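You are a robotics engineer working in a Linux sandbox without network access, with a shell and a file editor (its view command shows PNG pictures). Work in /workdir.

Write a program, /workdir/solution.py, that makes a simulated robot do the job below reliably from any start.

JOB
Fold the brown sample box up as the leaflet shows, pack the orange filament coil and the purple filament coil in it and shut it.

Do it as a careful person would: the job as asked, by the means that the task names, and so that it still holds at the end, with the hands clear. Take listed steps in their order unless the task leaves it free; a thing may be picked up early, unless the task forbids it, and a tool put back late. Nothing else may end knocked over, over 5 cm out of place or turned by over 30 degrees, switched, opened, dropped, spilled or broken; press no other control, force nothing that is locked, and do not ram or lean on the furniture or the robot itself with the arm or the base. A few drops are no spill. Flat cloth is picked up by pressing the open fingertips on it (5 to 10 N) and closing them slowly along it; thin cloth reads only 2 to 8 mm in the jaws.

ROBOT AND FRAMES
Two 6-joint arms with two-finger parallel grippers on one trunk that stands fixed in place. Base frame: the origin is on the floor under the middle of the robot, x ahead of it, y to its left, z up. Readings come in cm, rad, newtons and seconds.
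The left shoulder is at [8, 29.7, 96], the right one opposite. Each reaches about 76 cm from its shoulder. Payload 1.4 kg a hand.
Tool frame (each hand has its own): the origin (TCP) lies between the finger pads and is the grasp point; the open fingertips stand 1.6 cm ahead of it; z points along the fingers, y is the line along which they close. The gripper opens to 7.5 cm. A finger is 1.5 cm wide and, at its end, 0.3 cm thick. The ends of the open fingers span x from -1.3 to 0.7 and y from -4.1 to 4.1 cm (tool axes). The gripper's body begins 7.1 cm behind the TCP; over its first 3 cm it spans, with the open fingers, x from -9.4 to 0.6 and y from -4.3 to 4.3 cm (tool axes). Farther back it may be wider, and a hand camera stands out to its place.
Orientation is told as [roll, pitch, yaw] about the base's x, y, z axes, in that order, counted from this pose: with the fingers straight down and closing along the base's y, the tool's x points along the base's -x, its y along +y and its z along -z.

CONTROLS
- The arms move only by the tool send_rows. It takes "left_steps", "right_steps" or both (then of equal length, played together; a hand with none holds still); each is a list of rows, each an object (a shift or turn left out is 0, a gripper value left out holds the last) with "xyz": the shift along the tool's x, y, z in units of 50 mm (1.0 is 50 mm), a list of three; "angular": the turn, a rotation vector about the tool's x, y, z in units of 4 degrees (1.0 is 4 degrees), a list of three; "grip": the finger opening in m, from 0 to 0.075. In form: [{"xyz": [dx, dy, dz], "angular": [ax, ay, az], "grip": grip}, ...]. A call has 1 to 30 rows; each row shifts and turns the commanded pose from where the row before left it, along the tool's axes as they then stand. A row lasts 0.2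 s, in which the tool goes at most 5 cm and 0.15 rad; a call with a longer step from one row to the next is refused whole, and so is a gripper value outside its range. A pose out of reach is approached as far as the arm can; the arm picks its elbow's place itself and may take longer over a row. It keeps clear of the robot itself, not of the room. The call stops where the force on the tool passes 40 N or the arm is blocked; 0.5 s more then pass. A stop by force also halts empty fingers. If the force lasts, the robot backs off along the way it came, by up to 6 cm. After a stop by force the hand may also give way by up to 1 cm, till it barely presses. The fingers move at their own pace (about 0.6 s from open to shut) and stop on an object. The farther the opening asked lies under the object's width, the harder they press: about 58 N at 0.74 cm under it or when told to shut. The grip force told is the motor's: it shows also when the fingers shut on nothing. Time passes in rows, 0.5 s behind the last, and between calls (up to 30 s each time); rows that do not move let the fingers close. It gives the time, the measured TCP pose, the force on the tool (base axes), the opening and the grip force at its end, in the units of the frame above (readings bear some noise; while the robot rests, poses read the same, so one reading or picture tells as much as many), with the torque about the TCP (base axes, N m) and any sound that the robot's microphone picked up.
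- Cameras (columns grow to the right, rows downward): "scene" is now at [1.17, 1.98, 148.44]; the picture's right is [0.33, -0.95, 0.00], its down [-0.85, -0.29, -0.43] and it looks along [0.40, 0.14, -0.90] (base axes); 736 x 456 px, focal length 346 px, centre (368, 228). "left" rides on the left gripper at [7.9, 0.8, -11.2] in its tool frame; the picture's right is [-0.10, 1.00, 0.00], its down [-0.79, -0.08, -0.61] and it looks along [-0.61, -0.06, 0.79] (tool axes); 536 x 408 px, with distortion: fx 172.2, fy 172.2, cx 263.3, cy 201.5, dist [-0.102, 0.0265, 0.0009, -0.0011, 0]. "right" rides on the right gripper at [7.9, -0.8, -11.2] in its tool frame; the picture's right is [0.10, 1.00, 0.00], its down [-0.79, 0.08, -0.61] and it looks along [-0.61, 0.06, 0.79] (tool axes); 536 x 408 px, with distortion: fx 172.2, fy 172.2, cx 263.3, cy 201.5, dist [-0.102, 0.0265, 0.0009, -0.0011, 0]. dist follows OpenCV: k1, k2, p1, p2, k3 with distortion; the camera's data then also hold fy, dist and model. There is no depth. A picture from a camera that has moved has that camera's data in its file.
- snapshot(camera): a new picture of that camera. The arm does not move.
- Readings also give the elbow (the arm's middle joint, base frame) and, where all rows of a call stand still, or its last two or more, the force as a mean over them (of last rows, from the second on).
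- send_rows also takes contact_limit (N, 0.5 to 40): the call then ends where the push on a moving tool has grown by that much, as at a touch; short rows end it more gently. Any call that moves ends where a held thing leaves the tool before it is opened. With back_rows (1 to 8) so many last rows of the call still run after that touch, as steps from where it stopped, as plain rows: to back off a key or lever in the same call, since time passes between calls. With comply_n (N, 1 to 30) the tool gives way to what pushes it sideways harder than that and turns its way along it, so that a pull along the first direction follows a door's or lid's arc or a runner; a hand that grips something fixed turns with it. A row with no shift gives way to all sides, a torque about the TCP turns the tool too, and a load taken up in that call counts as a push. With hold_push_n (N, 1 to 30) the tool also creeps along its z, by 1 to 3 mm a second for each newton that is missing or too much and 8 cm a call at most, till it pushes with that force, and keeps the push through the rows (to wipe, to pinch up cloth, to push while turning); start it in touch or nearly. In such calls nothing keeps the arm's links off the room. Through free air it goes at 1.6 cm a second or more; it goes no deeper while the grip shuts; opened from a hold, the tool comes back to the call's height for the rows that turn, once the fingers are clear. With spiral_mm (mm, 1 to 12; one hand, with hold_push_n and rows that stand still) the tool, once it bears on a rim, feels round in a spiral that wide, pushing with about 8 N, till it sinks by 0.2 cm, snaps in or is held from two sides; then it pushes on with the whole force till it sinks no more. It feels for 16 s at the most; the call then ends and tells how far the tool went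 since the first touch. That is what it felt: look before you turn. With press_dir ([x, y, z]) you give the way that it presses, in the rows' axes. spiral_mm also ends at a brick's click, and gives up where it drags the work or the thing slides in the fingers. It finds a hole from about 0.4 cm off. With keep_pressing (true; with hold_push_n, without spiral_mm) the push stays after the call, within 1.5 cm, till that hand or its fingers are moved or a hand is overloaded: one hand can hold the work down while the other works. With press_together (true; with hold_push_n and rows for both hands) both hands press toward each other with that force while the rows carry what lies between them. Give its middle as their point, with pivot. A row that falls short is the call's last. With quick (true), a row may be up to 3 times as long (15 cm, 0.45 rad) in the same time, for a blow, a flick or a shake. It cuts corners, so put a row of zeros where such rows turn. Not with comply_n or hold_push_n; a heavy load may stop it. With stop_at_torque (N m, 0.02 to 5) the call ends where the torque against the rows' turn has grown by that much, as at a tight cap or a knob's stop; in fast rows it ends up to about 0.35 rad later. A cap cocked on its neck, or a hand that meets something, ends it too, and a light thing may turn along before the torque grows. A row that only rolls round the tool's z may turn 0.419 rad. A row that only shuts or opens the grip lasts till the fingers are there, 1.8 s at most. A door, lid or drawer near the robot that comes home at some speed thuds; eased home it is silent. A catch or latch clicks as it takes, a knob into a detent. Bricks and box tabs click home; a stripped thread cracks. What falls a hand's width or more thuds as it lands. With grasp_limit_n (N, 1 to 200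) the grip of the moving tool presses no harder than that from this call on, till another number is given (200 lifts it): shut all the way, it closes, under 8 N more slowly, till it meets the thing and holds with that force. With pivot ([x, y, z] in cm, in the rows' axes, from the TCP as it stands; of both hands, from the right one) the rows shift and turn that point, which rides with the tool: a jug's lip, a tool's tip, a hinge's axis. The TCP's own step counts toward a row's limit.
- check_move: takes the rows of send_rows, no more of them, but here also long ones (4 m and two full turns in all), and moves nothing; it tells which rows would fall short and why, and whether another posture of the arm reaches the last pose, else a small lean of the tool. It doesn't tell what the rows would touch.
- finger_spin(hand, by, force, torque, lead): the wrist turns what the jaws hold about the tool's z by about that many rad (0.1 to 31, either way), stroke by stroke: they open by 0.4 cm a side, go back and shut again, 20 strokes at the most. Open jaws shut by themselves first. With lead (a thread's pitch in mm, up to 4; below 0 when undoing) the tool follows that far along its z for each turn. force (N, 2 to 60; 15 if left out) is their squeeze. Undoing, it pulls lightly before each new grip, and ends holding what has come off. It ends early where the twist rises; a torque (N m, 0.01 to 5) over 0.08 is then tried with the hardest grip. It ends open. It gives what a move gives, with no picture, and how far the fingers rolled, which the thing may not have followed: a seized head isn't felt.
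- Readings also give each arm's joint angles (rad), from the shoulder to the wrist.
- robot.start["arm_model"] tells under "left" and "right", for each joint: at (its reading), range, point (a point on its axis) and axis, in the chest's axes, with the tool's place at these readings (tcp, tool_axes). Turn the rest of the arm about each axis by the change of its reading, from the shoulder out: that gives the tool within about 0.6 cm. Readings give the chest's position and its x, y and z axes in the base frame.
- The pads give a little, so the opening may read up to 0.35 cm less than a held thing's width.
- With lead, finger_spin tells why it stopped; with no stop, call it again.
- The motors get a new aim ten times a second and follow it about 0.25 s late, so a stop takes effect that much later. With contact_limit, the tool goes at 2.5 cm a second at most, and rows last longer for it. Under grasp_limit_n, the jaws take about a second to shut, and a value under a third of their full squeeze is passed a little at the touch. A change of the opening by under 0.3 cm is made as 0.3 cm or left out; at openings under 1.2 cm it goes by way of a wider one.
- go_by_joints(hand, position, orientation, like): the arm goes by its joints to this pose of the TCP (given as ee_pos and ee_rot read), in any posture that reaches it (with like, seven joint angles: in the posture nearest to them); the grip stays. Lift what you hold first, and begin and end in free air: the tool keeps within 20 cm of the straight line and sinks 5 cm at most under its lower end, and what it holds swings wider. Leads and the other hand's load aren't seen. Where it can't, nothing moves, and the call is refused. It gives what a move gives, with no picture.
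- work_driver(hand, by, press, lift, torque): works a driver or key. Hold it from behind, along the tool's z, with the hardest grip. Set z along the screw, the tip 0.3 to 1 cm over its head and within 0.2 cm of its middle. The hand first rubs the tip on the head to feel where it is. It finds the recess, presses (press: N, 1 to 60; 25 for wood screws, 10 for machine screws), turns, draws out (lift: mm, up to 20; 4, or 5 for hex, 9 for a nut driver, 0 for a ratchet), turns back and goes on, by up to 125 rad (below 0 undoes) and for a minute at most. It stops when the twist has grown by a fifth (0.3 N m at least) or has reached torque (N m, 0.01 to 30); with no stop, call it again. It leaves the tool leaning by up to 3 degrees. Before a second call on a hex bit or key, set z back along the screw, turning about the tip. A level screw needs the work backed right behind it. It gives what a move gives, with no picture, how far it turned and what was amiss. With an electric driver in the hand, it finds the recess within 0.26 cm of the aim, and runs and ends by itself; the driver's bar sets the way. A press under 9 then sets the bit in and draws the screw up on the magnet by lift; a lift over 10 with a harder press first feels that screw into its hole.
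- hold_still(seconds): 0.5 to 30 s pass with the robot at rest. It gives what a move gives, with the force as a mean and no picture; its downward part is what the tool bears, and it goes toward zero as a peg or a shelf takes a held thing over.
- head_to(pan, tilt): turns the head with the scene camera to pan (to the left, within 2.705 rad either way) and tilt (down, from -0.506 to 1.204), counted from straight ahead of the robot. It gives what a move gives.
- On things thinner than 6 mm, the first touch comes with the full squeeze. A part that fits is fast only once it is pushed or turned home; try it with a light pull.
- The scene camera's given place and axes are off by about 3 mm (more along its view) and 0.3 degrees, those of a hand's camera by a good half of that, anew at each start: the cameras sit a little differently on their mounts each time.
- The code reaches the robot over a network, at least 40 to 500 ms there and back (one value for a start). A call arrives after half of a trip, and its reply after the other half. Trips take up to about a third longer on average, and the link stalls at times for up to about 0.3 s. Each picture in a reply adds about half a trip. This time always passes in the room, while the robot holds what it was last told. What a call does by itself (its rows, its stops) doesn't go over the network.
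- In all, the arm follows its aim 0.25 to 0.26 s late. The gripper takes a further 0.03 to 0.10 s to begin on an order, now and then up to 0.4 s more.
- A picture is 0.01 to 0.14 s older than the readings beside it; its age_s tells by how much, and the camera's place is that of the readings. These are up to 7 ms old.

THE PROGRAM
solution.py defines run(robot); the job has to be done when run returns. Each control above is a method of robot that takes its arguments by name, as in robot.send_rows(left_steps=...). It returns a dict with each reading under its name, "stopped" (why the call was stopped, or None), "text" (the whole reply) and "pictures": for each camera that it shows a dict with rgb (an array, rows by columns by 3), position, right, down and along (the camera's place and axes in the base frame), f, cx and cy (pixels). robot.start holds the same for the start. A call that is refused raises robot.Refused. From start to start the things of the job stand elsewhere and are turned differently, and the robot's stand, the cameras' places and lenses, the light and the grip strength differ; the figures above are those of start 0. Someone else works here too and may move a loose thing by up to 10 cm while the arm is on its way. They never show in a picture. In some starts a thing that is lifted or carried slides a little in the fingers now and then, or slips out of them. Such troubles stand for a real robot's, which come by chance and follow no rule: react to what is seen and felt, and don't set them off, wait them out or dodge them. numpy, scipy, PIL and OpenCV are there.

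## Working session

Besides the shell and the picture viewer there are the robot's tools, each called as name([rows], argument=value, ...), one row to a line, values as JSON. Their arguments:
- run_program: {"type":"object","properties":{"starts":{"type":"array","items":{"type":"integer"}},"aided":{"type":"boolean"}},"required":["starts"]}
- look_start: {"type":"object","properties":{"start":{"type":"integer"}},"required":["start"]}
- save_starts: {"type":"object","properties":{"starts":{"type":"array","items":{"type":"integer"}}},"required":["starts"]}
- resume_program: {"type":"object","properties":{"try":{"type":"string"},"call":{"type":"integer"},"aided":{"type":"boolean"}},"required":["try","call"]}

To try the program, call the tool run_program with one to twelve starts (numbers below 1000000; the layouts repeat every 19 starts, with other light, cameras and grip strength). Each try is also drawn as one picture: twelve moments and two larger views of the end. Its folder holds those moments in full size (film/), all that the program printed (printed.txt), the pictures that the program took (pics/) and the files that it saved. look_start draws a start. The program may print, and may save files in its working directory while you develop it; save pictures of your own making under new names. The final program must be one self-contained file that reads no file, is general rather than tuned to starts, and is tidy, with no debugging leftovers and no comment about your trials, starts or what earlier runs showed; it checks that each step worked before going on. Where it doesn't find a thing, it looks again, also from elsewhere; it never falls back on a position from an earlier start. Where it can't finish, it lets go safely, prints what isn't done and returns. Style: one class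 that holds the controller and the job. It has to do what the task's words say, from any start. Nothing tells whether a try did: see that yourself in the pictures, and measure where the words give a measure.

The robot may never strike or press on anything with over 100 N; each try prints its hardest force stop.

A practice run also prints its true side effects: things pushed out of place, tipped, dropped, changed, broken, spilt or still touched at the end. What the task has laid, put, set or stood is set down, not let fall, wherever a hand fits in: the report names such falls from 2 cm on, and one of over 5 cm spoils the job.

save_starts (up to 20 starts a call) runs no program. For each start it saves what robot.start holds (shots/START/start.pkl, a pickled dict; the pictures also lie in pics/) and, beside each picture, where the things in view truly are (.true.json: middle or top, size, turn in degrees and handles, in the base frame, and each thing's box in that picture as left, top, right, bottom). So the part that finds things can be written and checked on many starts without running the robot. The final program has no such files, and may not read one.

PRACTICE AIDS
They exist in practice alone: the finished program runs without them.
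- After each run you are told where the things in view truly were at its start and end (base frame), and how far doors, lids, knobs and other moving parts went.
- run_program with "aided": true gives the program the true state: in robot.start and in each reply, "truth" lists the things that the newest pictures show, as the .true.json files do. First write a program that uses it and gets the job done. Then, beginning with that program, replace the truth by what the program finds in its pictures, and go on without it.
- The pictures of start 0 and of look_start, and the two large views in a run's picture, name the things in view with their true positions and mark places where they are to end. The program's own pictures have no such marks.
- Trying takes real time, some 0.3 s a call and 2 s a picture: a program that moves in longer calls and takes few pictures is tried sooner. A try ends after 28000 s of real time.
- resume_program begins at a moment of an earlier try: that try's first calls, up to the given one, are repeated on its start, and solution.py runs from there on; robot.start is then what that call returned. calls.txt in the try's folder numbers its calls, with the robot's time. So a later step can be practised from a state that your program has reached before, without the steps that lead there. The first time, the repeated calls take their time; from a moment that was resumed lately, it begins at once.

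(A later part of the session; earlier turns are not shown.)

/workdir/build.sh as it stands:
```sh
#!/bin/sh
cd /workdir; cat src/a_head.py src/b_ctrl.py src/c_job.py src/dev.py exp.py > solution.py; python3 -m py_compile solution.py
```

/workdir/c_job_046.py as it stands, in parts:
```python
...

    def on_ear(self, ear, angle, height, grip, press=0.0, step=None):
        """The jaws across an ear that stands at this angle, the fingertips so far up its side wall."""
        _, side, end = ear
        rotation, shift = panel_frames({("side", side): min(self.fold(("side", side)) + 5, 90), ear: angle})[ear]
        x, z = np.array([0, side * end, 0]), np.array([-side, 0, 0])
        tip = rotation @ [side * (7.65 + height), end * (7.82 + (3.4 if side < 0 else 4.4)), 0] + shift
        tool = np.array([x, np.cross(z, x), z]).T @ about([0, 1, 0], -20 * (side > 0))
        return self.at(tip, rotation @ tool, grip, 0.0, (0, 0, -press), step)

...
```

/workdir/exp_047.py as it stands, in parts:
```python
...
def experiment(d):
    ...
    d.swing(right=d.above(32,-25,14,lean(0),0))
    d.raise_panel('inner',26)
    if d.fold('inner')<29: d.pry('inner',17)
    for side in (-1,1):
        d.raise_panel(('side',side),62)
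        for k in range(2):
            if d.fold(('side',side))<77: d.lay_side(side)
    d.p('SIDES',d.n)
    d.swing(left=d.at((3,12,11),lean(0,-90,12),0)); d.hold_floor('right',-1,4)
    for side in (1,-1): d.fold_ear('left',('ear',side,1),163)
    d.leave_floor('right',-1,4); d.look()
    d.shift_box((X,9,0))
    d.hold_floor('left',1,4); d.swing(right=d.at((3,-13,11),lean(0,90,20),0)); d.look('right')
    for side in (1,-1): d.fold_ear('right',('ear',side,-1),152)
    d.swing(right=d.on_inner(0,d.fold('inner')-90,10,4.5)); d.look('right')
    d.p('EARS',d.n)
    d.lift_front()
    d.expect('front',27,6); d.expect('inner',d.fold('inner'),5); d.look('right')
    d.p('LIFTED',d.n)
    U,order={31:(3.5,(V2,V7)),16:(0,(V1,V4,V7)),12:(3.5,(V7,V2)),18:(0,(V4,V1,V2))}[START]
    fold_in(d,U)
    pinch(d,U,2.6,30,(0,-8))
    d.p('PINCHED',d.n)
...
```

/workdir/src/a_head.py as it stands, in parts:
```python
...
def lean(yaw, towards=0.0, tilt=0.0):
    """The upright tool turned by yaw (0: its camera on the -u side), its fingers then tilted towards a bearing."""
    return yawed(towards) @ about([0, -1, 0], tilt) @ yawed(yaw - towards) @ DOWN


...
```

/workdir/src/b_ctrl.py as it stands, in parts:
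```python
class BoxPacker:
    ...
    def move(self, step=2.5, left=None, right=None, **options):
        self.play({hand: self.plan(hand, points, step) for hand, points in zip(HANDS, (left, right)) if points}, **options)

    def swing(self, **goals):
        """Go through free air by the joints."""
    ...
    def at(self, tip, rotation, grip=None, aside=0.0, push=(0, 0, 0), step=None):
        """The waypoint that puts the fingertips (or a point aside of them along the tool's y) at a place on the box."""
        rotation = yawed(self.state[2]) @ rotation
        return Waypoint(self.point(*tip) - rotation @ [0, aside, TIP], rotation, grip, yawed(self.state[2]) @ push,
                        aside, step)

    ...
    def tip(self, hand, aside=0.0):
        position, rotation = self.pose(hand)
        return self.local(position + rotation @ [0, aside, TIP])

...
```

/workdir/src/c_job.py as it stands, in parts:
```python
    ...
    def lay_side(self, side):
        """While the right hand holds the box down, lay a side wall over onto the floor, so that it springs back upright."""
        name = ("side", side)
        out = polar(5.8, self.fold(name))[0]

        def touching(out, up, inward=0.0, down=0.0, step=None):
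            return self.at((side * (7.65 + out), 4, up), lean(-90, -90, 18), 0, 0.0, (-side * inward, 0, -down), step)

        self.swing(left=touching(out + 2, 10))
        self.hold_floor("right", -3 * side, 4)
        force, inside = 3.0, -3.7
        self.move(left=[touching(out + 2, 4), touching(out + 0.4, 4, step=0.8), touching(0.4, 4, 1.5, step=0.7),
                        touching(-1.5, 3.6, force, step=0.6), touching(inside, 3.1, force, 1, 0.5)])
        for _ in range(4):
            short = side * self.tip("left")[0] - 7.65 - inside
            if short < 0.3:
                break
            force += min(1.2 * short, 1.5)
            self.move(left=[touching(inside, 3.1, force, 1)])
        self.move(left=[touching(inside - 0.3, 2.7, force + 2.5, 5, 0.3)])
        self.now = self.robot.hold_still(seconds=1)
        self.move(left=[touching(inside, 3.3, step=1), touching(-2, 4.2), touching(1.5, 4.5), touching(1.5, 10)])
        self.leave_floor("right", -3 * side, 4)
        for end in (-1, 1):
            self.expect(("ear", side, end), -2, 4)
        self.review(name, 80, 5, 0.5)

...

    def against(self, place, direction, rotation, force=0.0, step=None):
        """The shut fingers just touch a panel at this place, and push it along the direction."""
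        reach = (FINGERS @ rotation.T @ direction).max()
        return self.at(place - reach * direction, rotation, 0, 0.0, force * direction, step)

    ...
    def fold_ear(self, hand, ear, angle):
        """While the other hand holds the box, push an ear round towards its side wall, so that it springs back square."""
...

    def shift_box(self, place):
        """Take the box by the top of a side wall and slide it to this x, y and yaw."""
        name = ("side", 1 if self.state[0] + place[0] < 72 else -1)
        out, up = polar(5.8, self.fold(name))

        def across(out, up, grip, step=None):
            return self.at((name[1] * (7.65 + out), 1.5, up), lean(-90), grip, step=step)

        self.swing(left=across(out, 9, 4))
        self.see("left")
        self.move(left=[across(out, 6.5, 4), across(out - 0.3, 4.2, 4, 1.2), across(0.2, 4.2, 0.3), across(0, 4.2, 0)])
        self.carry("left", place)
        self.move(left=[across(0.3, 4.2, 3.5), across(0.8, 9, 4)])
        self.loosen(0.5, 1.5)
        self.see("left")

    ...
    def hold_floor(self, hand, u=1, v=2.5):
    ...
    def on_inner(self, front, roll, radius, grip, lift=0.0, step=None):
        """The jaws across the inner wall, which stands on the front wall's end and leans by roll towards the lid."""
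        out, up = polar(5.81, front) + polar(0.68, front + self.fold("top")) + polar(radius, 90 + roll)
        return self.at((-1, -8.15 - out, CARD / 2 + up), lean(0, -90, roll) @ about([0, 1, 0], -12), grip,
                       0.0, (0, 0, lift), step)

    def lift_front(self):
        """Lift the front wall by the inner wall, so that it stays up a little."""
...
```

```bash
cd /workdir && python3 tr.py 044_start31 105 190 ts | cut -c1-150; echo; python3 tr.py 033_start31 100 148 ts | cut -c1-150
```

```text
#106 L(9.1,4.0,10.0) d(-0.3,0.2,-0.3) F(1,0,-2) g0.0 Sf=78 EfF=0 EfB=0
#107 R(-3.0,-31.0,14.0) d(-0.1,-0.1,-0.2) F(5,2,0) g0.0
#108 see l 0.57 err(0.4,0.0,-0.5) Sf:84/78 EfF:9/0
#109 L(10.8,4.0,10.0) d(-0.7,0.2,0) F(-6,-1,0) g0.0
#110 R(-3.1,-5.5,10.0) d(-0.1,0.3,0.1) F(-4,-5,1) g0.0
#112 R(-3.0,-4.0,0.3) d(-0.1,-0.1,0) F(1,0,6) g0.0
#113 R(-3.0,-4.0,0.3) d(-0.3,-0.2,-0.2) F(1,1,9) g0.0
#114 L(3.9,4.0,3.1) d(0.6,0.1,0.3) F(8,0,1) g0.0 Sf=136 EfF=-3
#115 L(3.9,4.0,3.1) d(0.3,0.1,0.4) F(9,1,1) g0.0 EfB=-4
#116 L(3.1,4.0,1.2) d(3.0,0.7,-0.1) F(5,-1,12) g0.0 EfF=-6 box(38.6,18.5,1.6)
#118 L(9.1,4.0,10.0) d(-0.2,0.2,-0.2) F(0,0,-2) g0.0 Sf=81 EfF=0 EfB=0
#119 R(-3.0,-31.0,14.0) d(0,-0.2,0) F(5,2,-0) g0.0
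#120 see l 0.59 err(0.2,0.0,-0.3) EfF:9/0
#121 L(10.6,4.0,10.0) d(-0.6,0.2,-0.1) F(-7,0,-2) g0.0
#122 R(-3.1,-5.5,10.0) d(-0.1,0.2,0.1) F(-5,-5,0) g0.0
#124 R(-3.0,-4.0,0.3) d(-0.1,-0.2,0) F(-1,-1,7) g0.0
#125 R(-3.0,-4.0,0.3) d(-0.2,-0.4,-0.2) F(-1,0,10) g0.0
#126 L(3.9,4.0,3.1) d(0.6,0.1,0.4) F(9,1,2) g0.0 Sf=136 EfF=-3 EfB=-3
#127 L(3.9,4.0,3.1) d(0.3,0,0.4) F(9,1,2) g0.0 EfF=-6 EfB=-6
#128 L(3.1,4.0,1.2) d(0.7,0.2,1.1) F(1,1,23) g0.0 Sf=149 EfF=-33 EfB=-33
#130 L(9.1,4.0,10.0) d(-0.3,0.1,-0.2) F(0,0,-2) g0.0 Sf=91 EfF=-38 EfB=-38
#131 R(-3.0,-31.0,14.0) d(-0.3,-0.3,-0.2) F(5,2,0) g0.0
#132 see l 0.60 err(0.0,-0.1,-0.1) EfF:7/-38 EfB:-4/-38
#133 L(8.5,12.2,9.1) d(-0.6,0.1,0.2) F(0,-1,2) g6.9
#135 L(8.4,12.2,4.1) d(0.3,0.2,-0.2) F(0,0,6) g0.2 EfB=-12 box(38.7,18.0,3.6)
#136 L(5.3,4.1,4.1) d(-0.4,-0.4,-0.3) F(-4,0,8) g0.2 EfB=143
#138 L(3.3,8.3,9.1) d(-0.1,0.1,-0.1) F(0,-1,-3) g3.0 EfB=79
#140 L(-8.0,11.2,9.2) d(-0.6,0.1,-0.1) F(3,0,-1) g7.2
#142 L(-8.2,11.2,4.1) d(-0.2,0.3,-0.4) F(-2,0,7) g0.2 EnB=-12 box(38.7,17.5,3.4)
#143 L(-5.8,4.9,4.1) d(0.3,-0.8,-0.3) F(4,-3,9) g0.2 EnB=144 box(38.5,17.4,2.2) tilt2
#145 L(-4.3,8.2,9.1) d(-0.3,0.1,-0.2) F(0,1,-2) g3.0 EnB=73
#147 L(-8.2,-11.2,9.1) d(-0.7,0.2,-0.2) F(-4,4,0) g7.2
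#149 L(-8.2,-11.2,4.1) d(-0.1,-0.3,-0.3) F(1,1,6) g0.2 top=45 EnF=-11
#150 L(-5.8,-4.9,4.1) d(3.1,1.8,0.6) F(8,-7,14) g1.4 inner=61 Sn=41 EnF=38 EnB=82 EfB=107 front=16 back=-3 box(24.5,22.7,94.7) tilt2
#152 L(-4.3,-8.2,9.1) d(-0.6,0.2,-0.3) F(1,1,-2) g3.0 inner=53 Sn=70 EnF=6 EfB=81 front=3 back=0 box(29.5,25.1,57.2) tilt1
#153 see l 0.28 err(8.7,-7.6,-55.4) inner:48/53 Sn:89/70 EnF:79/6  box(29.5,25.1,57.2) tilt1
#154 L(-7.8,1.5,9.0) d(-0.2,-0.2,-0.4) F(4,-3,-1) g4.0  box(29.5,25.1,57.2) tilt1
#155 see l 0.38 err(8.7,-7.6,-55.4) inner:48/53 Sn:89/70 EnF:79/6  box(29.5,25.1,57.2) tilt1
#156 L(-7.7,1.5,4.2) d(-0.2,-0.1,-0.4) F(-1,0,0) g0.0  box(29.5,25.1,57.2) tilt1
#157 L(-7.7,1.5,4.2) d(-0.5,0.2,-0.1) F(-3,4,1) g0.0  box(30.2,20.8,52.6) tilt2
#158 L(-8.5,1.5,9.0) d(0,-0.2,0) F(0,1,-2) g4.0  box(28.9,20.4,48.8) tilt1
#159 see l 0.23 err(9.1,-11.4,-48.8) inner:48/53 Sn:89/70 EnF:79/6  box(28.9,20.4,48.8) tilt1
#160 L(0,16.0,14.0) d(-0.5,0.1,-0.2) F(-7,0,-1) g0.0  box(28.9,20.4,48.8) tilt1
#161 R(8.6,-12.0,9.2) d(-0.3,-0.1,0.1) F(-7,-4,-0) g6.9  box(28.9,20.4,48.8) tilt1
#162 see r 0.30 err(9.1,-11.4,-48.8) inner:48/53 Sn:89/70 EnF:79/6  box(28.9,20.4,48.8) tilt1
#163 R(8.4,-12.2,4.1) d(-0.8,-0.7,-1.3) F(0,0,1) g0.0  box(28.9,20.4,48.8) tilt1
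#164 R(5.3,-4.1,4.0) d(-1.5,-0.9,-3.3) F(-8,-8,0) g0.0  box(28.9,20.4,48.8) tilt1
#166 R(3.3,-8.3,9.1) d(0.1,-0.2,-0.5) F(0,1,-3) g3.0  box(28.9,20.4,48.8) tilt1
#167 see r 0.29 err(9.1,-11.4,-48.8) inner:48/53 Sn:89/70 EnF:79/6 EfF:79/-38  box(28.9,20.4,48.8) tilt1
#168 R(-0.9,-14.4,10.7) d(-0.3,-0.3,-0.2) F(4,4,0) g4.5  box(28.9,20.4,48.8) tilt1
#169 see r 0.26 err(9.1,-11.4,-48.8) inner:48/53 Sn:89/70 EnF:79/6 EfF:79/-38  box(28.9,20.4,48.8) tilt1
#170 L(0.8,4.3,9.8) d(-0.1,0.1,0.1) F(0,-2,2) g0.0  box(28.9,20.4,48.8) tilt1
TEXT left hand OOR: row 3 (row 3: the arm would meet the robot's body; short by 0.7 cm and 0.0 rad)
#172 L(0.5,4.1,4.1) d(0,0,0) F(2,2,2) g0.0  box(28.9,20.4,48.8) tilt1
Traceback (most recent call last):
File "solution.py", line 1124, in run
try: experiment(d)
File "solution.py", line 1157, in experiment
d.hold_floor('left'); d.lift_front()
~~~~~~~~~~~~^^^^^^^^
File "solution.py", line 868, in hold_floor
self.move(**{hand: [self.on_floor(hand, u, v, 2), self.on_floor(hand, u, v, CARD, step=0.7),
~~~~~~~~~^^^^^^^^^^^^^^^^^^^^^^^^^^^^^^^^^^^^^^^^^^^^^^^^^^^^^^^^^^^^^^^^^^^^^^^^^^^^^^^^^^^
File "solution.py", line 454, in move
self.play({hand: self.plan(hand, points, step) for hand, points in zip(HANDS, (left, right)) if points}, **options)
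~~~~~~~~~^^^^^^^^^^^^^^^^^^^^^^^^^^^^^^^^^^^^^^^^^^^^^^^^^^^^^^^^^^^^^^^^^^^^^^^^^^^^^^^^^^^^^^^^^^^^^^^^^^^^^^^^^^
File "solution.py", line 1081, in play
if ok: raise ok
File "solution.py", line 1074, in play
try: BoxPacker.play(s,plans,**kw); ok=None
File "solution.py", line 443, in play
raise Halted(stopped or "out of reach")
<run_path>.Halted: out of reach


#100 L(5.5,4.1,4.2) d(0,-0.2,-0.1) F(-3,1,10) g0.2 EfB=146 box(37.9,17.3,-1.3)
#102 L(3.7,8.3,9.3) d(0,0,-0.2) F(0,0,-2) g3.0 Sf=83 EfB=83
#104 L(-8.1,11.3,9.1) d(-0.5,-0.2,-0.2) F(5,0,-1) g3.5
#106 L(-7.9,11.2,4.0) d(0.1,0,-0.3) F(-1,-1,6) g0.2 Sn=85
#107 L(-6.2,4.9,4.2) d(0.1,-0.4,-0.3) F(4,-2,6) g0.2 EnB=145 box(37.7,17.1,-3.5)
#109 L(-5.0,8.2,9.4) d(0.2,0,0) F(-1,0,-2) g3.0 Sn=82 EnB=79
#111 L(-8.5,-11.2,9.1) d(-0.4,0.4,-0.1) F(-4,4,0) g3.5
#113 L(-8.1,-11.2,4.0) d(0.3,-0.3,0.1) F(0,-1,9) g0.2 top=51 Sn=85 box(38.1,17.1,-2.4)
#114 L(-6.1,-4.9,4.2) d(0.6,0.1,0.1) F(2,0,11) g0.2 EnF=146
#116 L(-4.9,-8.2,9.4) d(-0.3,0.1,-0.1) F(0,0,-2) g3.0 Sn=82 EnF=82
#118 L(-8.6,1.5,9.0) d(0.2,-0.3,-0.2) F(3,-3,0) g4.0
#120 L(-7.7,1.5,4.2) d(0,-0.2,-0.1) F(-6,1,2) g0.2 Sn=90
#121 L(-7.7,1.5,4.2) d(-0.2,0,-0.1) F(-4,4,1) g0.2  box(38.1,9.3,-0.2)
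#122 L(-8.5,1.5,9.0) d(-0.1,0,0.1) F(0,2,-1) g4.1 Sn=82
#124 L(0,16.0,14.0) d(-0.2,0,-0.1) F(-5,1,-2) g0.0
#126 R(-3.1,-20.1,14.0) d(-0.2,0.1,-0.2) F(-6,-3,-1) g7.5
#128 R(-3.1,-23.1,11.0) d(0.1,0,0) F(4,3,0) g7.5
#130 R(8.1,-12.2,9.2) d(-0.5,-0.1,0) F(-8,-4,-1) g3.5
#132 R(7.8,-12.2,4.1) d(0,0.2,-0.1) F(-3,-2,5) g0.2 Sf=88
#133 R(5.5,-4.1,4.1) d(0.9,1.3,1.2) F(-3,-2,11) g0.2 EfF=146
#135 R(3.6,-8.3,9.3) d(-0.2,-0.3,-0.5) F(1,0,-2) g3.0 Sf=83 EfF=73 box(38.9,9.5,-0.4)
#137 R(-0.9,-14.3,10.7) d(-0.5,-0.5,-0.4) F(4,4,0) g4.5
#139 L(0.8,4.1,9.9) d(-0.1,0,-0.4) F(4,-1,-2) g0.0
#141 L(1.0,2.5,0.3) d(-0.3,0.5,-0.3) F(0,1,23) g0.0
#142 R(-1.0,-14.1,4.3) d(0.2,0.1,-0.1) F(-2,-1,3) g0.2
#143 R(-1.0,-10.1,9.0) d(0,-0.1,0) F(-7,-9,-6) g0.2 top=33 inner=20 Sf=78 EfF=79 front=55
#145 R(-1.0,-13.1,11.4) d(-0.1,-0.1,-0.2) F(0,1,-2) g4.5 top=51 inner=36 front=25
#146 see r 0.62 err(0.0,0.0,0.0) Sf:83/78 EfF:73/79
#147 R(0,-20.0,8.9) d(0.1,-0.3,-0.6) F(3,1,0) g0.2
#148 R(0,-16.9,1.4) d(-0.6,-0.1,-0.2) F(-2,-1,2) g0.2
```

```bash
cd /workdir && python3 - <<'E'
s=open('src/c_job.py').read(); o=open('c_job_046.py').read()
a=s.index('    def against('); b=s.index('    def shift_box(')
old=o[o.index('    def on_ear('):o.index('    def shift_box(')]
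s=s[:a]+old+s[b:]
s=s.replace('''        for _ in range(4):
            short = side * self.tip("left")[0] - 7.65 - inside
            if short < 0.3:
                break
            force += min(1.2 * short, 1.5)
            self.move(left=[touching(inside, 3.1, force, 1)])
        self.move(left=[touching(inside - 0.3, 2.7, force + 2.5, 5, 0.3)])
        self.now = self.robot.hold_still(seconds=1)
''','''        for _ in range(4):
            short = side * self.tip("left")[0] - 7.65 - inside
            if short < 0.2:
                break
            force += min(1.2 * short, 1.5)
            self.move(left=[touching(inside, 3.1, force, 1)])
        self.move(left=[touching(inside, 2.9, force, 3, 0.3)])
        self.now = self.robot.hold_still(seconds=1)
''')
open('src/c_job.py','w').write(s)
e=open('exp_047.py').read()
a=e.index("    d.swing(left=d.at((3,12,11)"); b=e.index("    d.swing(right=d.on_inner(0,d.fold")
e=e[:a]+'''    for ear,a in ((('ear',1,1),160),(('ear',-1,1),160),(('ear',-1,-1),152)): d.fold_ear('left',ear,a,9)
    d.shift_box((X,9,0))
    d.swing(left=d.at((0,16,14),lean(0),0))
    d.fold_ear('right',('ear',1,-1),152,9)
'''+e[b:]
e=e.replace("    d.lift_front()\n","    d.hold_floor('left',1,4)\n    d.lift_front()\n")
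open('exp.py','w').write(e)
E
sh build.sh; sed -n '/def experiment/,$p' exp.py | tail -22
```

```text
        for k in range(2):
            if d.fold(('side',side))<77: d.lay_side(side)
    d.p('SIDES',d.n)
    for ear,a in ((('ear',1,1),160),(('ear',-1,1),160),(('ear',-1,-1),152)): d.fold_ear('left',ear,a,9)
    d.shift_box((X,9,0))
    d.swing(left=d.at((0,16,14),lean(0),0))
    d.fold_ear('right',('ear',1,-1),152,9)
    d.swing(right=d.on_inner(0,d.fold('inner')-90,10,4.5)); d.look('right')
    d.p('EARS',d.n)
    d.hold_floor('left',1,4)
    d.lift_front()
    d.expect('front',27,6); d.expect('inner',d.fold('inner'),5); d.look('right')
    d.p('LIFTED',d.n)
    U,order={31:(3.5,(V2,V7)),16:(0,(V1,V4,V7)),12:(3.5,(V7,V2)),18:(0,(V4,V1,V2))}[START]
    fold_in(d,U)
    pinch(d,U,2.6,30,(0,-8))
    d.p('PINCHED',d.n)
    for V in order:
        if clicked(d): break
        try: V(d,U)
        except Halted: d.p('halted')
    d.p('CLICKED',clicked(d))
```

run_program(starts=[31,16,12,18], aided=true)

```text
start 31: the program ran to its end; ended at 396 s after 170 calls; force stops 1, the hardest at 40 N; side effects: sample box inner is still touched; picture: runs/049_start31/film.png
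truly, at the start (base frame, cm): brown sample box middle [36.4, 14.1, 74.2], turned -5.0 degrees; orange filament coil middle [32.3, -21.4, 74.8], turned 78.0 degrees; brown sample box inside top [36.4, 14.3, 74.3], turned -5.0 degrees; purple filament coil middle [61.8, -16.3, 74.8], turned -154.0 degrees; brown sample box left side middle [25.9, 15.0, 74.2], turned to -0.0 degrees (shut 90.0, open 0.0); brown sample box left front ear middle [25.0, 4.3, 74.2], turned to 0.0 degrees (shut 90.0, open 0.0); brown sample box front wall middle [35.5, 3.1, 74.2], turned to 0.0 degrees (shut 90.0, open 0.0); brown sample box left back ear middle [26.8, 25.7, 74.2], turned to -0.0 degrees (shut 90.0, open 0.0); brown sample box back wall middle [37.3, 25.2, 74.2], turned to -0.1 degrees (shut 90.0, open 0.0); brown sample box wall top middle [35.2, -0.1, 74.2], turned to -0.0 degrees (shut 90.0, open 0.0); brown sample box right side middle [46.9, 13.3, 74.2], turned to -0.0 degrees (shut 90.0, open 0.0); brown sample box inner wall middle [35.0, -3.3, 74.2], turned to -0.0 degrees (shut 90.0, open 0.0); brown sample box right front ear middle [46.0, 2.5, 74.2], turned to 0.0 degrees (shut 90.0, open 0.0); brown sample box right back ear middle [47.8, 24.0, 74.2], turned to -0.0 degrees (shut 90.0, open 0.0); brown sample box lid middle [38.2, 35.7, 74.2], turned to 0.0 degrees (shut 90.0, open 0.0); brown sample box left lid wing middle [28.8, 36.8, 74.2], turned to -0.0 degrees (shut 90.0, open 0.0)
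truly, at the end (base frame, cm): brown sample box middle [45.1, 8.9, 74.1], turned -30.0 degrees; orange filament coil middle [34.0, -18.1, 74.8], turned 73.0 degrees; brown sample box inside top [45.2, 9.1, 74.3], turned -30.0 degrees; purple filament coil middle [61.8, -16.3, 74.8], turned -154.0 degrees; brown sample box right front ear middle [45.7, -0.5, 77.4], turned to 89.5 degrees (shut 90.0, open 0.0); brown sample box wall top middle [41.0, 1.8, 80.3], turned to 6.1 degrees (shut 90.0, open 0.0); brown sample box left front ear middle [36.8, 4.7, 77.4], turned to 89.5 degrees (shut 90.0, open 0.0); brown sample box front wall middle [41.0, 1.8, 77.1], turned to 89.5 degrees (shut 90.0, open 0.0); brown sample box inner wall middle [42.5, 4.3, 80.5], turned to 87.8 degrees (shut 90.0, open 0.0); brown sample box right side middle [52.1, 4.9, 77.0], turned to 82.2 degrees (shut 90.0, open 0.0); brown sample box left side middle [38.1, 12.9, 77.0], turned to 82.3 degrees (shut 90.0, open 0.0); brown sample box right back ear middle [54.0, 13.9, 77.4], turned to 71.8 degrees (shut 90.0, open 0.0); brown sample box left back ear middle [44.8, 18.8, 77.4], turned to 77.9 degrees (shut 90.0, open 0.0); brown sample box back wall middle [50.6, 18.5, 74.2], turned to 0.2 degrees (shut 90.0, open 0.0); brown sample box lid middle [55.9, 27.7, 74.2], turned to -0.1 degrees (shut 90.0, open 0.0); brown sample box right lid wing middle [64.2, 23.2, 74.2], turned to -0.3 degrees (shut 90.0, open 0.0)
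truly, parts that move: brown sample box left side turns from 90 (shut) to 0 (open) degrees: -0 at the start, -0 to 143 on the way, 82.3 at the end; brown sample box left front ear turns from 90 (shut) to 0 (open) degrees: 0 at the start, -17.9 to 150.5 on the way, 89.5 at the end; brown sample box front wall turns from 90 (shut) to 0 (open) degrees: 0 at the start, -0.2 to 93.9 on the way, 89.5 at the end; brown sample box left back ear turns from 90 (shut) to 0 (open) degrees: -0 at the start, -17.9 to 158.3 on the way, 77.9 at the end; brown sample box back wall turns from 90 (shut) to 0 (open) degrees: -0.1 at the start, -3.8 to 1.1 on the way, 0.2 at the end; brown sample box wall top turns from 90 (shut) to 0 (open) degrees: -0 at the start, -1.7 to 12.9 on the way, 6.1 at the end; brown sample box right side turns from 90 (shut) to 0 (open) degrees: -0 at the start, -0 to 140.4 on the way, 82.2 at the end; brown sample box inner wall turns from 90 (shut) to 0 (open) degrees: -0 at the start, -0 to 108.8 on the way, 87.8 at the end

start 16: the program ran to its end; ended at 409 s after 185 calls; force stops 1, the hardest at 40 N; side effects: sample box inner is still touched; picture: runs/049_start16/film.png
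truly, at the start (base frame, cm): brown sample box middle [38.9, 18.0, 74.1], turned 15.0 degrees; orange filament coil middle [33.9, -20.4, 74.8], turned -92.0 degrees; brown sample box inside top [38.9, 18.2, 74.3], turned 15.0 degrees; purple filament coil middle [50.0, -16.6, 74.8], turned 62.0 degrees; brown sample box left side middle [28.7, 15.3, 74.1], turned to -0.0 degrees (shut 90.0, open 0.0); brown sample box left front ear middle [31.5, 4.9, 74.1], turned to -0.0 degrees (shut 90.0, open 0.0); brown sample box left back ear middle [26.0, 25.7, 74.1], turned to 0.0 degrees (shut 90.0, open 0.0); brown sample box front wall middle [41.7, 7.3, 74.1], turned to -0.0 degrees (shut 90.0, open 0.0); brown sample box back wall middle [36.1, 28.7, 74.1], turned to -0.0 degrees (shut 90.0, open 0.0); brown sample box wall top middle [42.6, 4.2, 74.1], turned to -0.0 degrees (shut 90.0, open 0.0); brown sample box inner wall middle [43.4, 1.1, 74.1], turned to -0.0 degrees (shut 90.0, open 0.0); brown sample box right side middle [49.1, 20.7, 74.1], turned to -0.0 degrees (shut 90.0, open 0.0); brown sample box right front ear middle [51.9, 10.3, 74.1], turned to -0.0 degrees (shut 90.0, open 0.0); brown sample box right back ear middle [46.4, 31.1, 74.1], turned to 0.0 degrees (shut 90.0, open 0.0); brown sample box left lid wing middle [24.2, 36.9, 74.1], turned to 0.0 degrees (shut 90.0, open 0.0); brown sample box lid middle [33.4, 38.9, 74.1], turned to -0.0 degrees (shut 90.0, open 0.0)
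truly, at the end (base frame, cm): brown sample box middle [37.2, 3.7, 75.4], turned -3.0 degrees; orange filament coil middle [34.3, -16.7, 74.8], turned -79.0 degrees; brown sample box inside top [37.2, 3.9, 75.6], turned -3.0 degrees; purple filament coil middle [50.0, -16.6, 74.8], turned 62.0 degrees; brown sample box wall top middle [36.8, -5.2, 80.2], turned to 19.6 degrees (shut 90.0, open 0.0); brown sample box inner wall middle [36.9, -2.8, 79.0], turned to 112.8 degrees (shut 90.0, open 0.0); brown sample box front wall middle [36.8, -4.8, 77.0], turned to 89.4 degrees (shut 90.0, open 0.0); brown sample box right front ear middle [41.8, -4.7, 77.3], turned to 89.5 degrees (shut 90.0, open 0.0); brown sample box left front ear middle [31.8, -4.3, 77.3], turned to 89.5 degrees (shut 90.0, open 0.0); brown sample box left back ear middle [32.4, 12.3, 79.9], turned to 66.8 degrees (shut 90.0, open 0.0); brown sample box left side middle [29.3, 3.7, 78.3], turned to 84.1 degrees (shut 90.0, open 0.0); brown sample box right side middle [45.1, 2.9, 78.3], turned to 84.1 degrees (shut 90.0, open 0.0); brown sample box right back ear middle [42.8, 11.6, 79.9], turned to 71.3 degrees (shut 90.0, open 0.0); brown sample box back wall middle [37.7, 14.7, 77.0], turned to -2.6 degrees (shut 90.0, open 0.0); brown sample box lid middle [38.2, 25.2, 78.0], turned to -1.3 degrees (shut 90.0, open 0.0); brown sample box left lid wing middle [28.8, 26.0, 78.0], turned to 0.3 degrees (shut 90.0, open 0.0)
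truly, parts that move: brown sample box left side turns from 90 (shut) to 0 (open) degrees: -0 at the start, -0 to 144.3 on the way, 84.1 at the end; brown sample box left front ear turns from 90 (shut) to 0 (open) degrees: -0 at the start, -21.1 to 150.8 on the way, 89.5 at the end; brown sample box left back ear turns from 90 (shut) to 0 (open) degrees: 0 at the start, -21.1 to 148.9 on the way, 66.8 at the end; brown sample box front wall turns from 90 (shut) to 0 (open) degrees: -0 at the start, -0.2 to 95.7 on the way, 89.4 at the end; brown sample box back wall turns from 90 (shut) to 0 (open) degrees: -0 at the start, -2.8 to 0.8 on the way, -2.6 at the end; brown sample box wall top turns from 90 (shut) to 0 (open) degrees: -0 at the start, -2.8 to 19.6 on the way, 19.6 at the end; brown sample box inner wall turns from 90 (shut) to 0 (open) degrees: -0 at the start, -0 to 113.3 on the way, 112.8 at the end; brown sample box right side turns from 90 (shut) to 0 (open) degrees: -0 at the start, -0 to 141.6 on the way, 84.1 at the end

start 12: the program ran to its end; ended at 308 s after 140 calls; force stops 1, the hardest at 40 N; side effects: sample box is still touched; sample box inner is still touched; sample box right back ear is still touched; sample box left back ear is still touched; picture: runs/049_start12/film.png
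truly, at the start (base frame, cm): brown sample box middle [36.4, 14.1, 74.2], turned -5.0 degrees; orange filament coil middle [32.3, -21.4, 74.8], turned 78.0 degrees; brown sample box inside top [36.4, 14.3, 74.3], turned -5.0 degrees; purple filament coil middle [61.8, -16.3, 74.8], turned -154.0 degrees; brown sample box left side middle [25.9, 15.0, 74.2], turned to -0.0 degrees (shut 90.0, open 0.0); brown sample box left front ear middle [25.0, 4.3, 74.2], turned to 0.0 degrees (shut 90.0, open 0.0); brown sample box front wall middle [35.5, 3.1, 74.2], turned to 0.0 degrees (shut 90.0, open 0.0); brown sample box wall top middle [35.2, -0.1, 74.2], turned to -0.0 degrees (shut 90.0, open 0.0); brown sample box inner wall middle [35.0, -3.3, 74.2], turned to -0.0 degrees (shut 90.0, open 0.0); brown sample box left back ear middle [26.8, 25.7, 74.2], turned to -0.0 degrees (shut 90.0, open 0.0); brown sample box back wall middle [37.3, 25.2, 74.2], turned to -0.1 degrees (shut 90.0, open 0.0); brown sample box right side middle [46.9, 13.3, 74.2], turned to -0.0 degrees (shut 90.0, open 0.0); brown sample box right front ear middle [46.0, 2.5, 74.2], turned to 0.0 degrees (shut 90.0, open 0.0); brown sample box right back ear middle [47.8, 24.0, 74.2], turned to -0.0 degrees (shut 90.0, open 0.0); brown sample box lid middle [38.2, 35.7, 74.2], turned to 0.0 degrees (shut 90.0, open 0.0); brown sample box left lid wing middle [28.8, 36.8, 74.2], turned to -0.0 degrees (shut 90.0, open 0.0)
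truly, at the end (base frame, cm): brown sample box middle [39.8, 3.9, 74.2], turned -14.0 degrees; orange filament coil middle [32.3, -21.4, 74.8], turned 78.0 degrees; brown sample box inside top [39.8, 4.0, 74.3], turned -14.0 degrees; purple filament coil middle [61.8, -16.3, 74.8], turned -154.0 degrees; brown sample box left back ear middle [36.6, 13.2, 77.5], turned to 81.3 degrees (shut 90.0, open 0.0); brown sample box back wall middle [42.4, 14.6, 74.1], turned to 0.4 degrees (shut 90.0, open 0.0); brown sample box inner wall middle [35.6, -13.0, 75.0], turned to 20.0 degrees (shut 90.0, open 0.0); brown sample box right back ear middle [46.3, 11.0, 76.9], turned to 77.4 degrees (shut 90.0, open 0.0); brown sample box wall top middle [36.3, -10.0, 74.2], turned to -2.0 degrees (shut 90.0, open 0.0); brown sample box left side middle [31.9, 5.8, 77.1], turned to 80.4 degrees (shut 90.0, open 0.0); brown sample box right side middle [47.1, 2.1, 77.1], turned to 92.0 degrees (shut 90.0, open 0.0); brown sample box front wall middle [37.1, -6.9, 74.2], turned to -0.5 degrees (shut 90.0, open 0.0); brown sample box left front ear middle [32.7, -2.7, 77.6], turned to 84.3 degrees (shut 90.0, open 0.0); brown sample box right front ear middle [42.3, -5.4, 77.0], turned to 78.1 degrees (shut 90.0, open 0.0); brown sample box lid middle [44.9, 24.9, 74.2], turned to -0.1 degrees (shut 90.0, open 0.0); brown sample box left lid wing middle [35.8, 27.5, 74.2], turned to 0.2 degrees (shut 90.0, open 0.0)
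truly, parts that move: brown sample box left side turns from 90 (shut) to 0 (open) degrees: -0 at the start, -0 to 141.9 on the way, 80.4 at the end; brown sample box left front ear turns from 90 (shut) to 0 (open) degrees: 0 at the start, -14.7 to 150.7 on the way, 84.3 at the end; brown sample box front wall turns from 90 (shut) to 0 (open) degrees: 0 at the start, -0.6 to 0.8 on the way, -0.5 at the end; brown sample box wall top turns from 90 (shut) to 0 (open) degrees: -0 at the start, -2.2 to 3.7 on the way, -2 at the end; brown sample box inner wall turns from 90 (shut) to 0 (open) degrees: -0 at the start, -0 to 65.8 on the way, 20 at the end; brown sample box left back ear turns from 90 (shut) to 0 (open) degrees: -0 at the start, -14.7 to 155.8 on the way, 81.3 at the end; brown sample box back wall turns from 90 (shut) to 0 (open) degrees: -0.1 at the start, -0.5 to 2.2 on the way, 0.4 at the end; brown sample box right side turns from 90 (shut) to 0 (open) degrees: -0 at the start, -0 to 139.8 on the way, 92 at the end
EXCEPTION

start 18: the program ran to its end; ended at 379 s after 167 calls; force stops 0; side effects: sample box front is still touched; picture: runs/049_start18/film.png
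truly, at the start (base frame, cm): brown sample box middle [40.6, 9.7, 74.1], turned 4.0 degrees; orange filament coil middle [24.6, -18.2, 74.8], turned -127.0 degrees; brown sample box inside top [40.6, 9.9, 74.3], turned 4.0 degrees; purple filament coil middle [56.6, -15.0, 74.8], turned 155.0 degrees; brown sample box back wall middle [39.8, 20.8, 74.1], turned to -0.0 degrees (shut 90.0, open 0.0); brown sample box left back ear middle [29.3, 19.6, 74.1], turned to 0.0 degrees (shut 90.0, open 0.0); brown sample box left side middle [30.1, 8.9, 74.1], turned to -0.0 degrees (shut 90.0, open 0.0); brown sample box lid middle [38.9, 31.3, 74.1], turned to 0.0 degrees (shut 90.0, open 0.0); brown sample box left lid wing middle [29.5, 30.9, 74.1], turned to 0.0 degrees (shut 90.0, open 0.0); brown sample box right back ear middle [50.3, 21.3, 74.1], turned to 0.0 degrees (shut 90.0, open 0.0); brown sample box right side middle [51.2, 10.5, 74.1], turned to -0.0 degrees (shut 90.0, open 0.0); brown sample box front wall middle [41.5, -1.3, 74.1], turned to -0.0 degrees (shut 90.0, open 0.0); brown sample box left front ear middle [31.0, -1.8, 74.1], turned to -0.0 degrees (shut 90.0, open 0.0); brown sample box right lid wing middle [48.3, 32.4, 74.1], turned to 0.0 degrees (shut 90.0, open 0.0); brown sample box wall top middle [41.7, -4.5, 74.1], turned to -0.0 degrees (shut 90.0, open 0.0); brown sample box right front ear middle [52.0, -0.2, 74.1], turned to -0.0 degrees (shut 90.0, open 0.0)
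truly, at the end (base frame, cm): brown sample box middle [42.6, 14.2, 74.1], turned 9.0 degrees; orange filament coil middle [24.6, -18.2, 74.8], turned -127.0 degrees; brown sample box inside top [42.6, 14.4, 74.3], turned 9.0 degrees; purple filament coil middle [56.6, -15.0, 74.8], turned 155.0 degrees; brown sample box front wall middle [44.4, 3.3, 74.1], turned to -0.0 degrees (shut 90.0, open 0.0); brown sample box wall top middle [45.0, 0.1, 74.2], turned to 5.2 degrees (shut 90.0, open 0.0); brown sample box inner wall middle [45.3, -2.1, 76.4], turned to 43.1 degrees (shut 90.0, open 0.0); brown sample box left front ear middle [35.6, 2.2, 76.8], turned to -0.3 degrees (shut 90.0, open 0.0); brown sample box right front ear middle [52.5, 4.9, 77.0], turned to 0.4 degrees (shut 90.0, open 0.0); brown sample box left side middle [33.9, 12.8, 76.8], turned to 65.1 degrees (shut 90.0, open 0.0); brown sample box right side middle [50.8, 15.6, 77.0], turned to 78.3 degrees (shut 90.0, open 0.0); brown sample box left back ear middle [31.9, 23.4, 76.7], turned to -4.1 degrees (shut 90.0, open 0.0); brown sample box back wall middle [40.8, 25.2, 74.2], turned to 0.0 degrees (shut 90.0, open 0.0); brown sample box right back ear middle [46.9, 24.7, 77.5], turned to 52.7 degrees (shut 90.0, open 0.0); brown sample box left lid wing middle [29.7, 34.4, 74.2], turned to 0.2 degrees (shut 90.0, open 0.0); brown sample box lid middle [39.1, 35.6, 74.2], turned to -0.0 degrees (shut 90.0, open 0.0)
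truly, parts that move: brown sample box back wall turns from 90 (shut) to 0 (open) degrees: -0 at the start, -0.7 to 10.8 on the way, 0 at the end; brown sample box left back ear turns from 90 (shut) to 0 (open) degrees: 0 at the start, -18.1 to 0.1 on the way, -4.1 at the end; brown sample box left side turns from 90 (shut) to 0 (open) degrees: -0 at the start, -0 to 143.1 on the way, 65.1 at the end; brown sample box lid turns from 90 (shut) to 0 (open) degrees: 0 at the start, -0.3 to 0.1 on the way, -0 at the end; brown sample box left lid wing turns from 90 (shut) to 0 (open) degrees: 0 at the start, 0 to 0.2 on the way, 0.2 at the end; brown sample box right back ear turns from 90 (shut) to 0 (open) degrees: 0 at the start, -7.6 to 118.6 on the way, 52.7 at the end; brown sample box right side turns from 90 (shut) to 0 (open) degrees: -0 at the start, -0 to 138.5 on the way, 78.3 at the end; brown sample box front wall turns from 90 (shut) to 0 (open) degrees: -0 at the start, -0.2 to 1.9 on the way, -0 at the end
```

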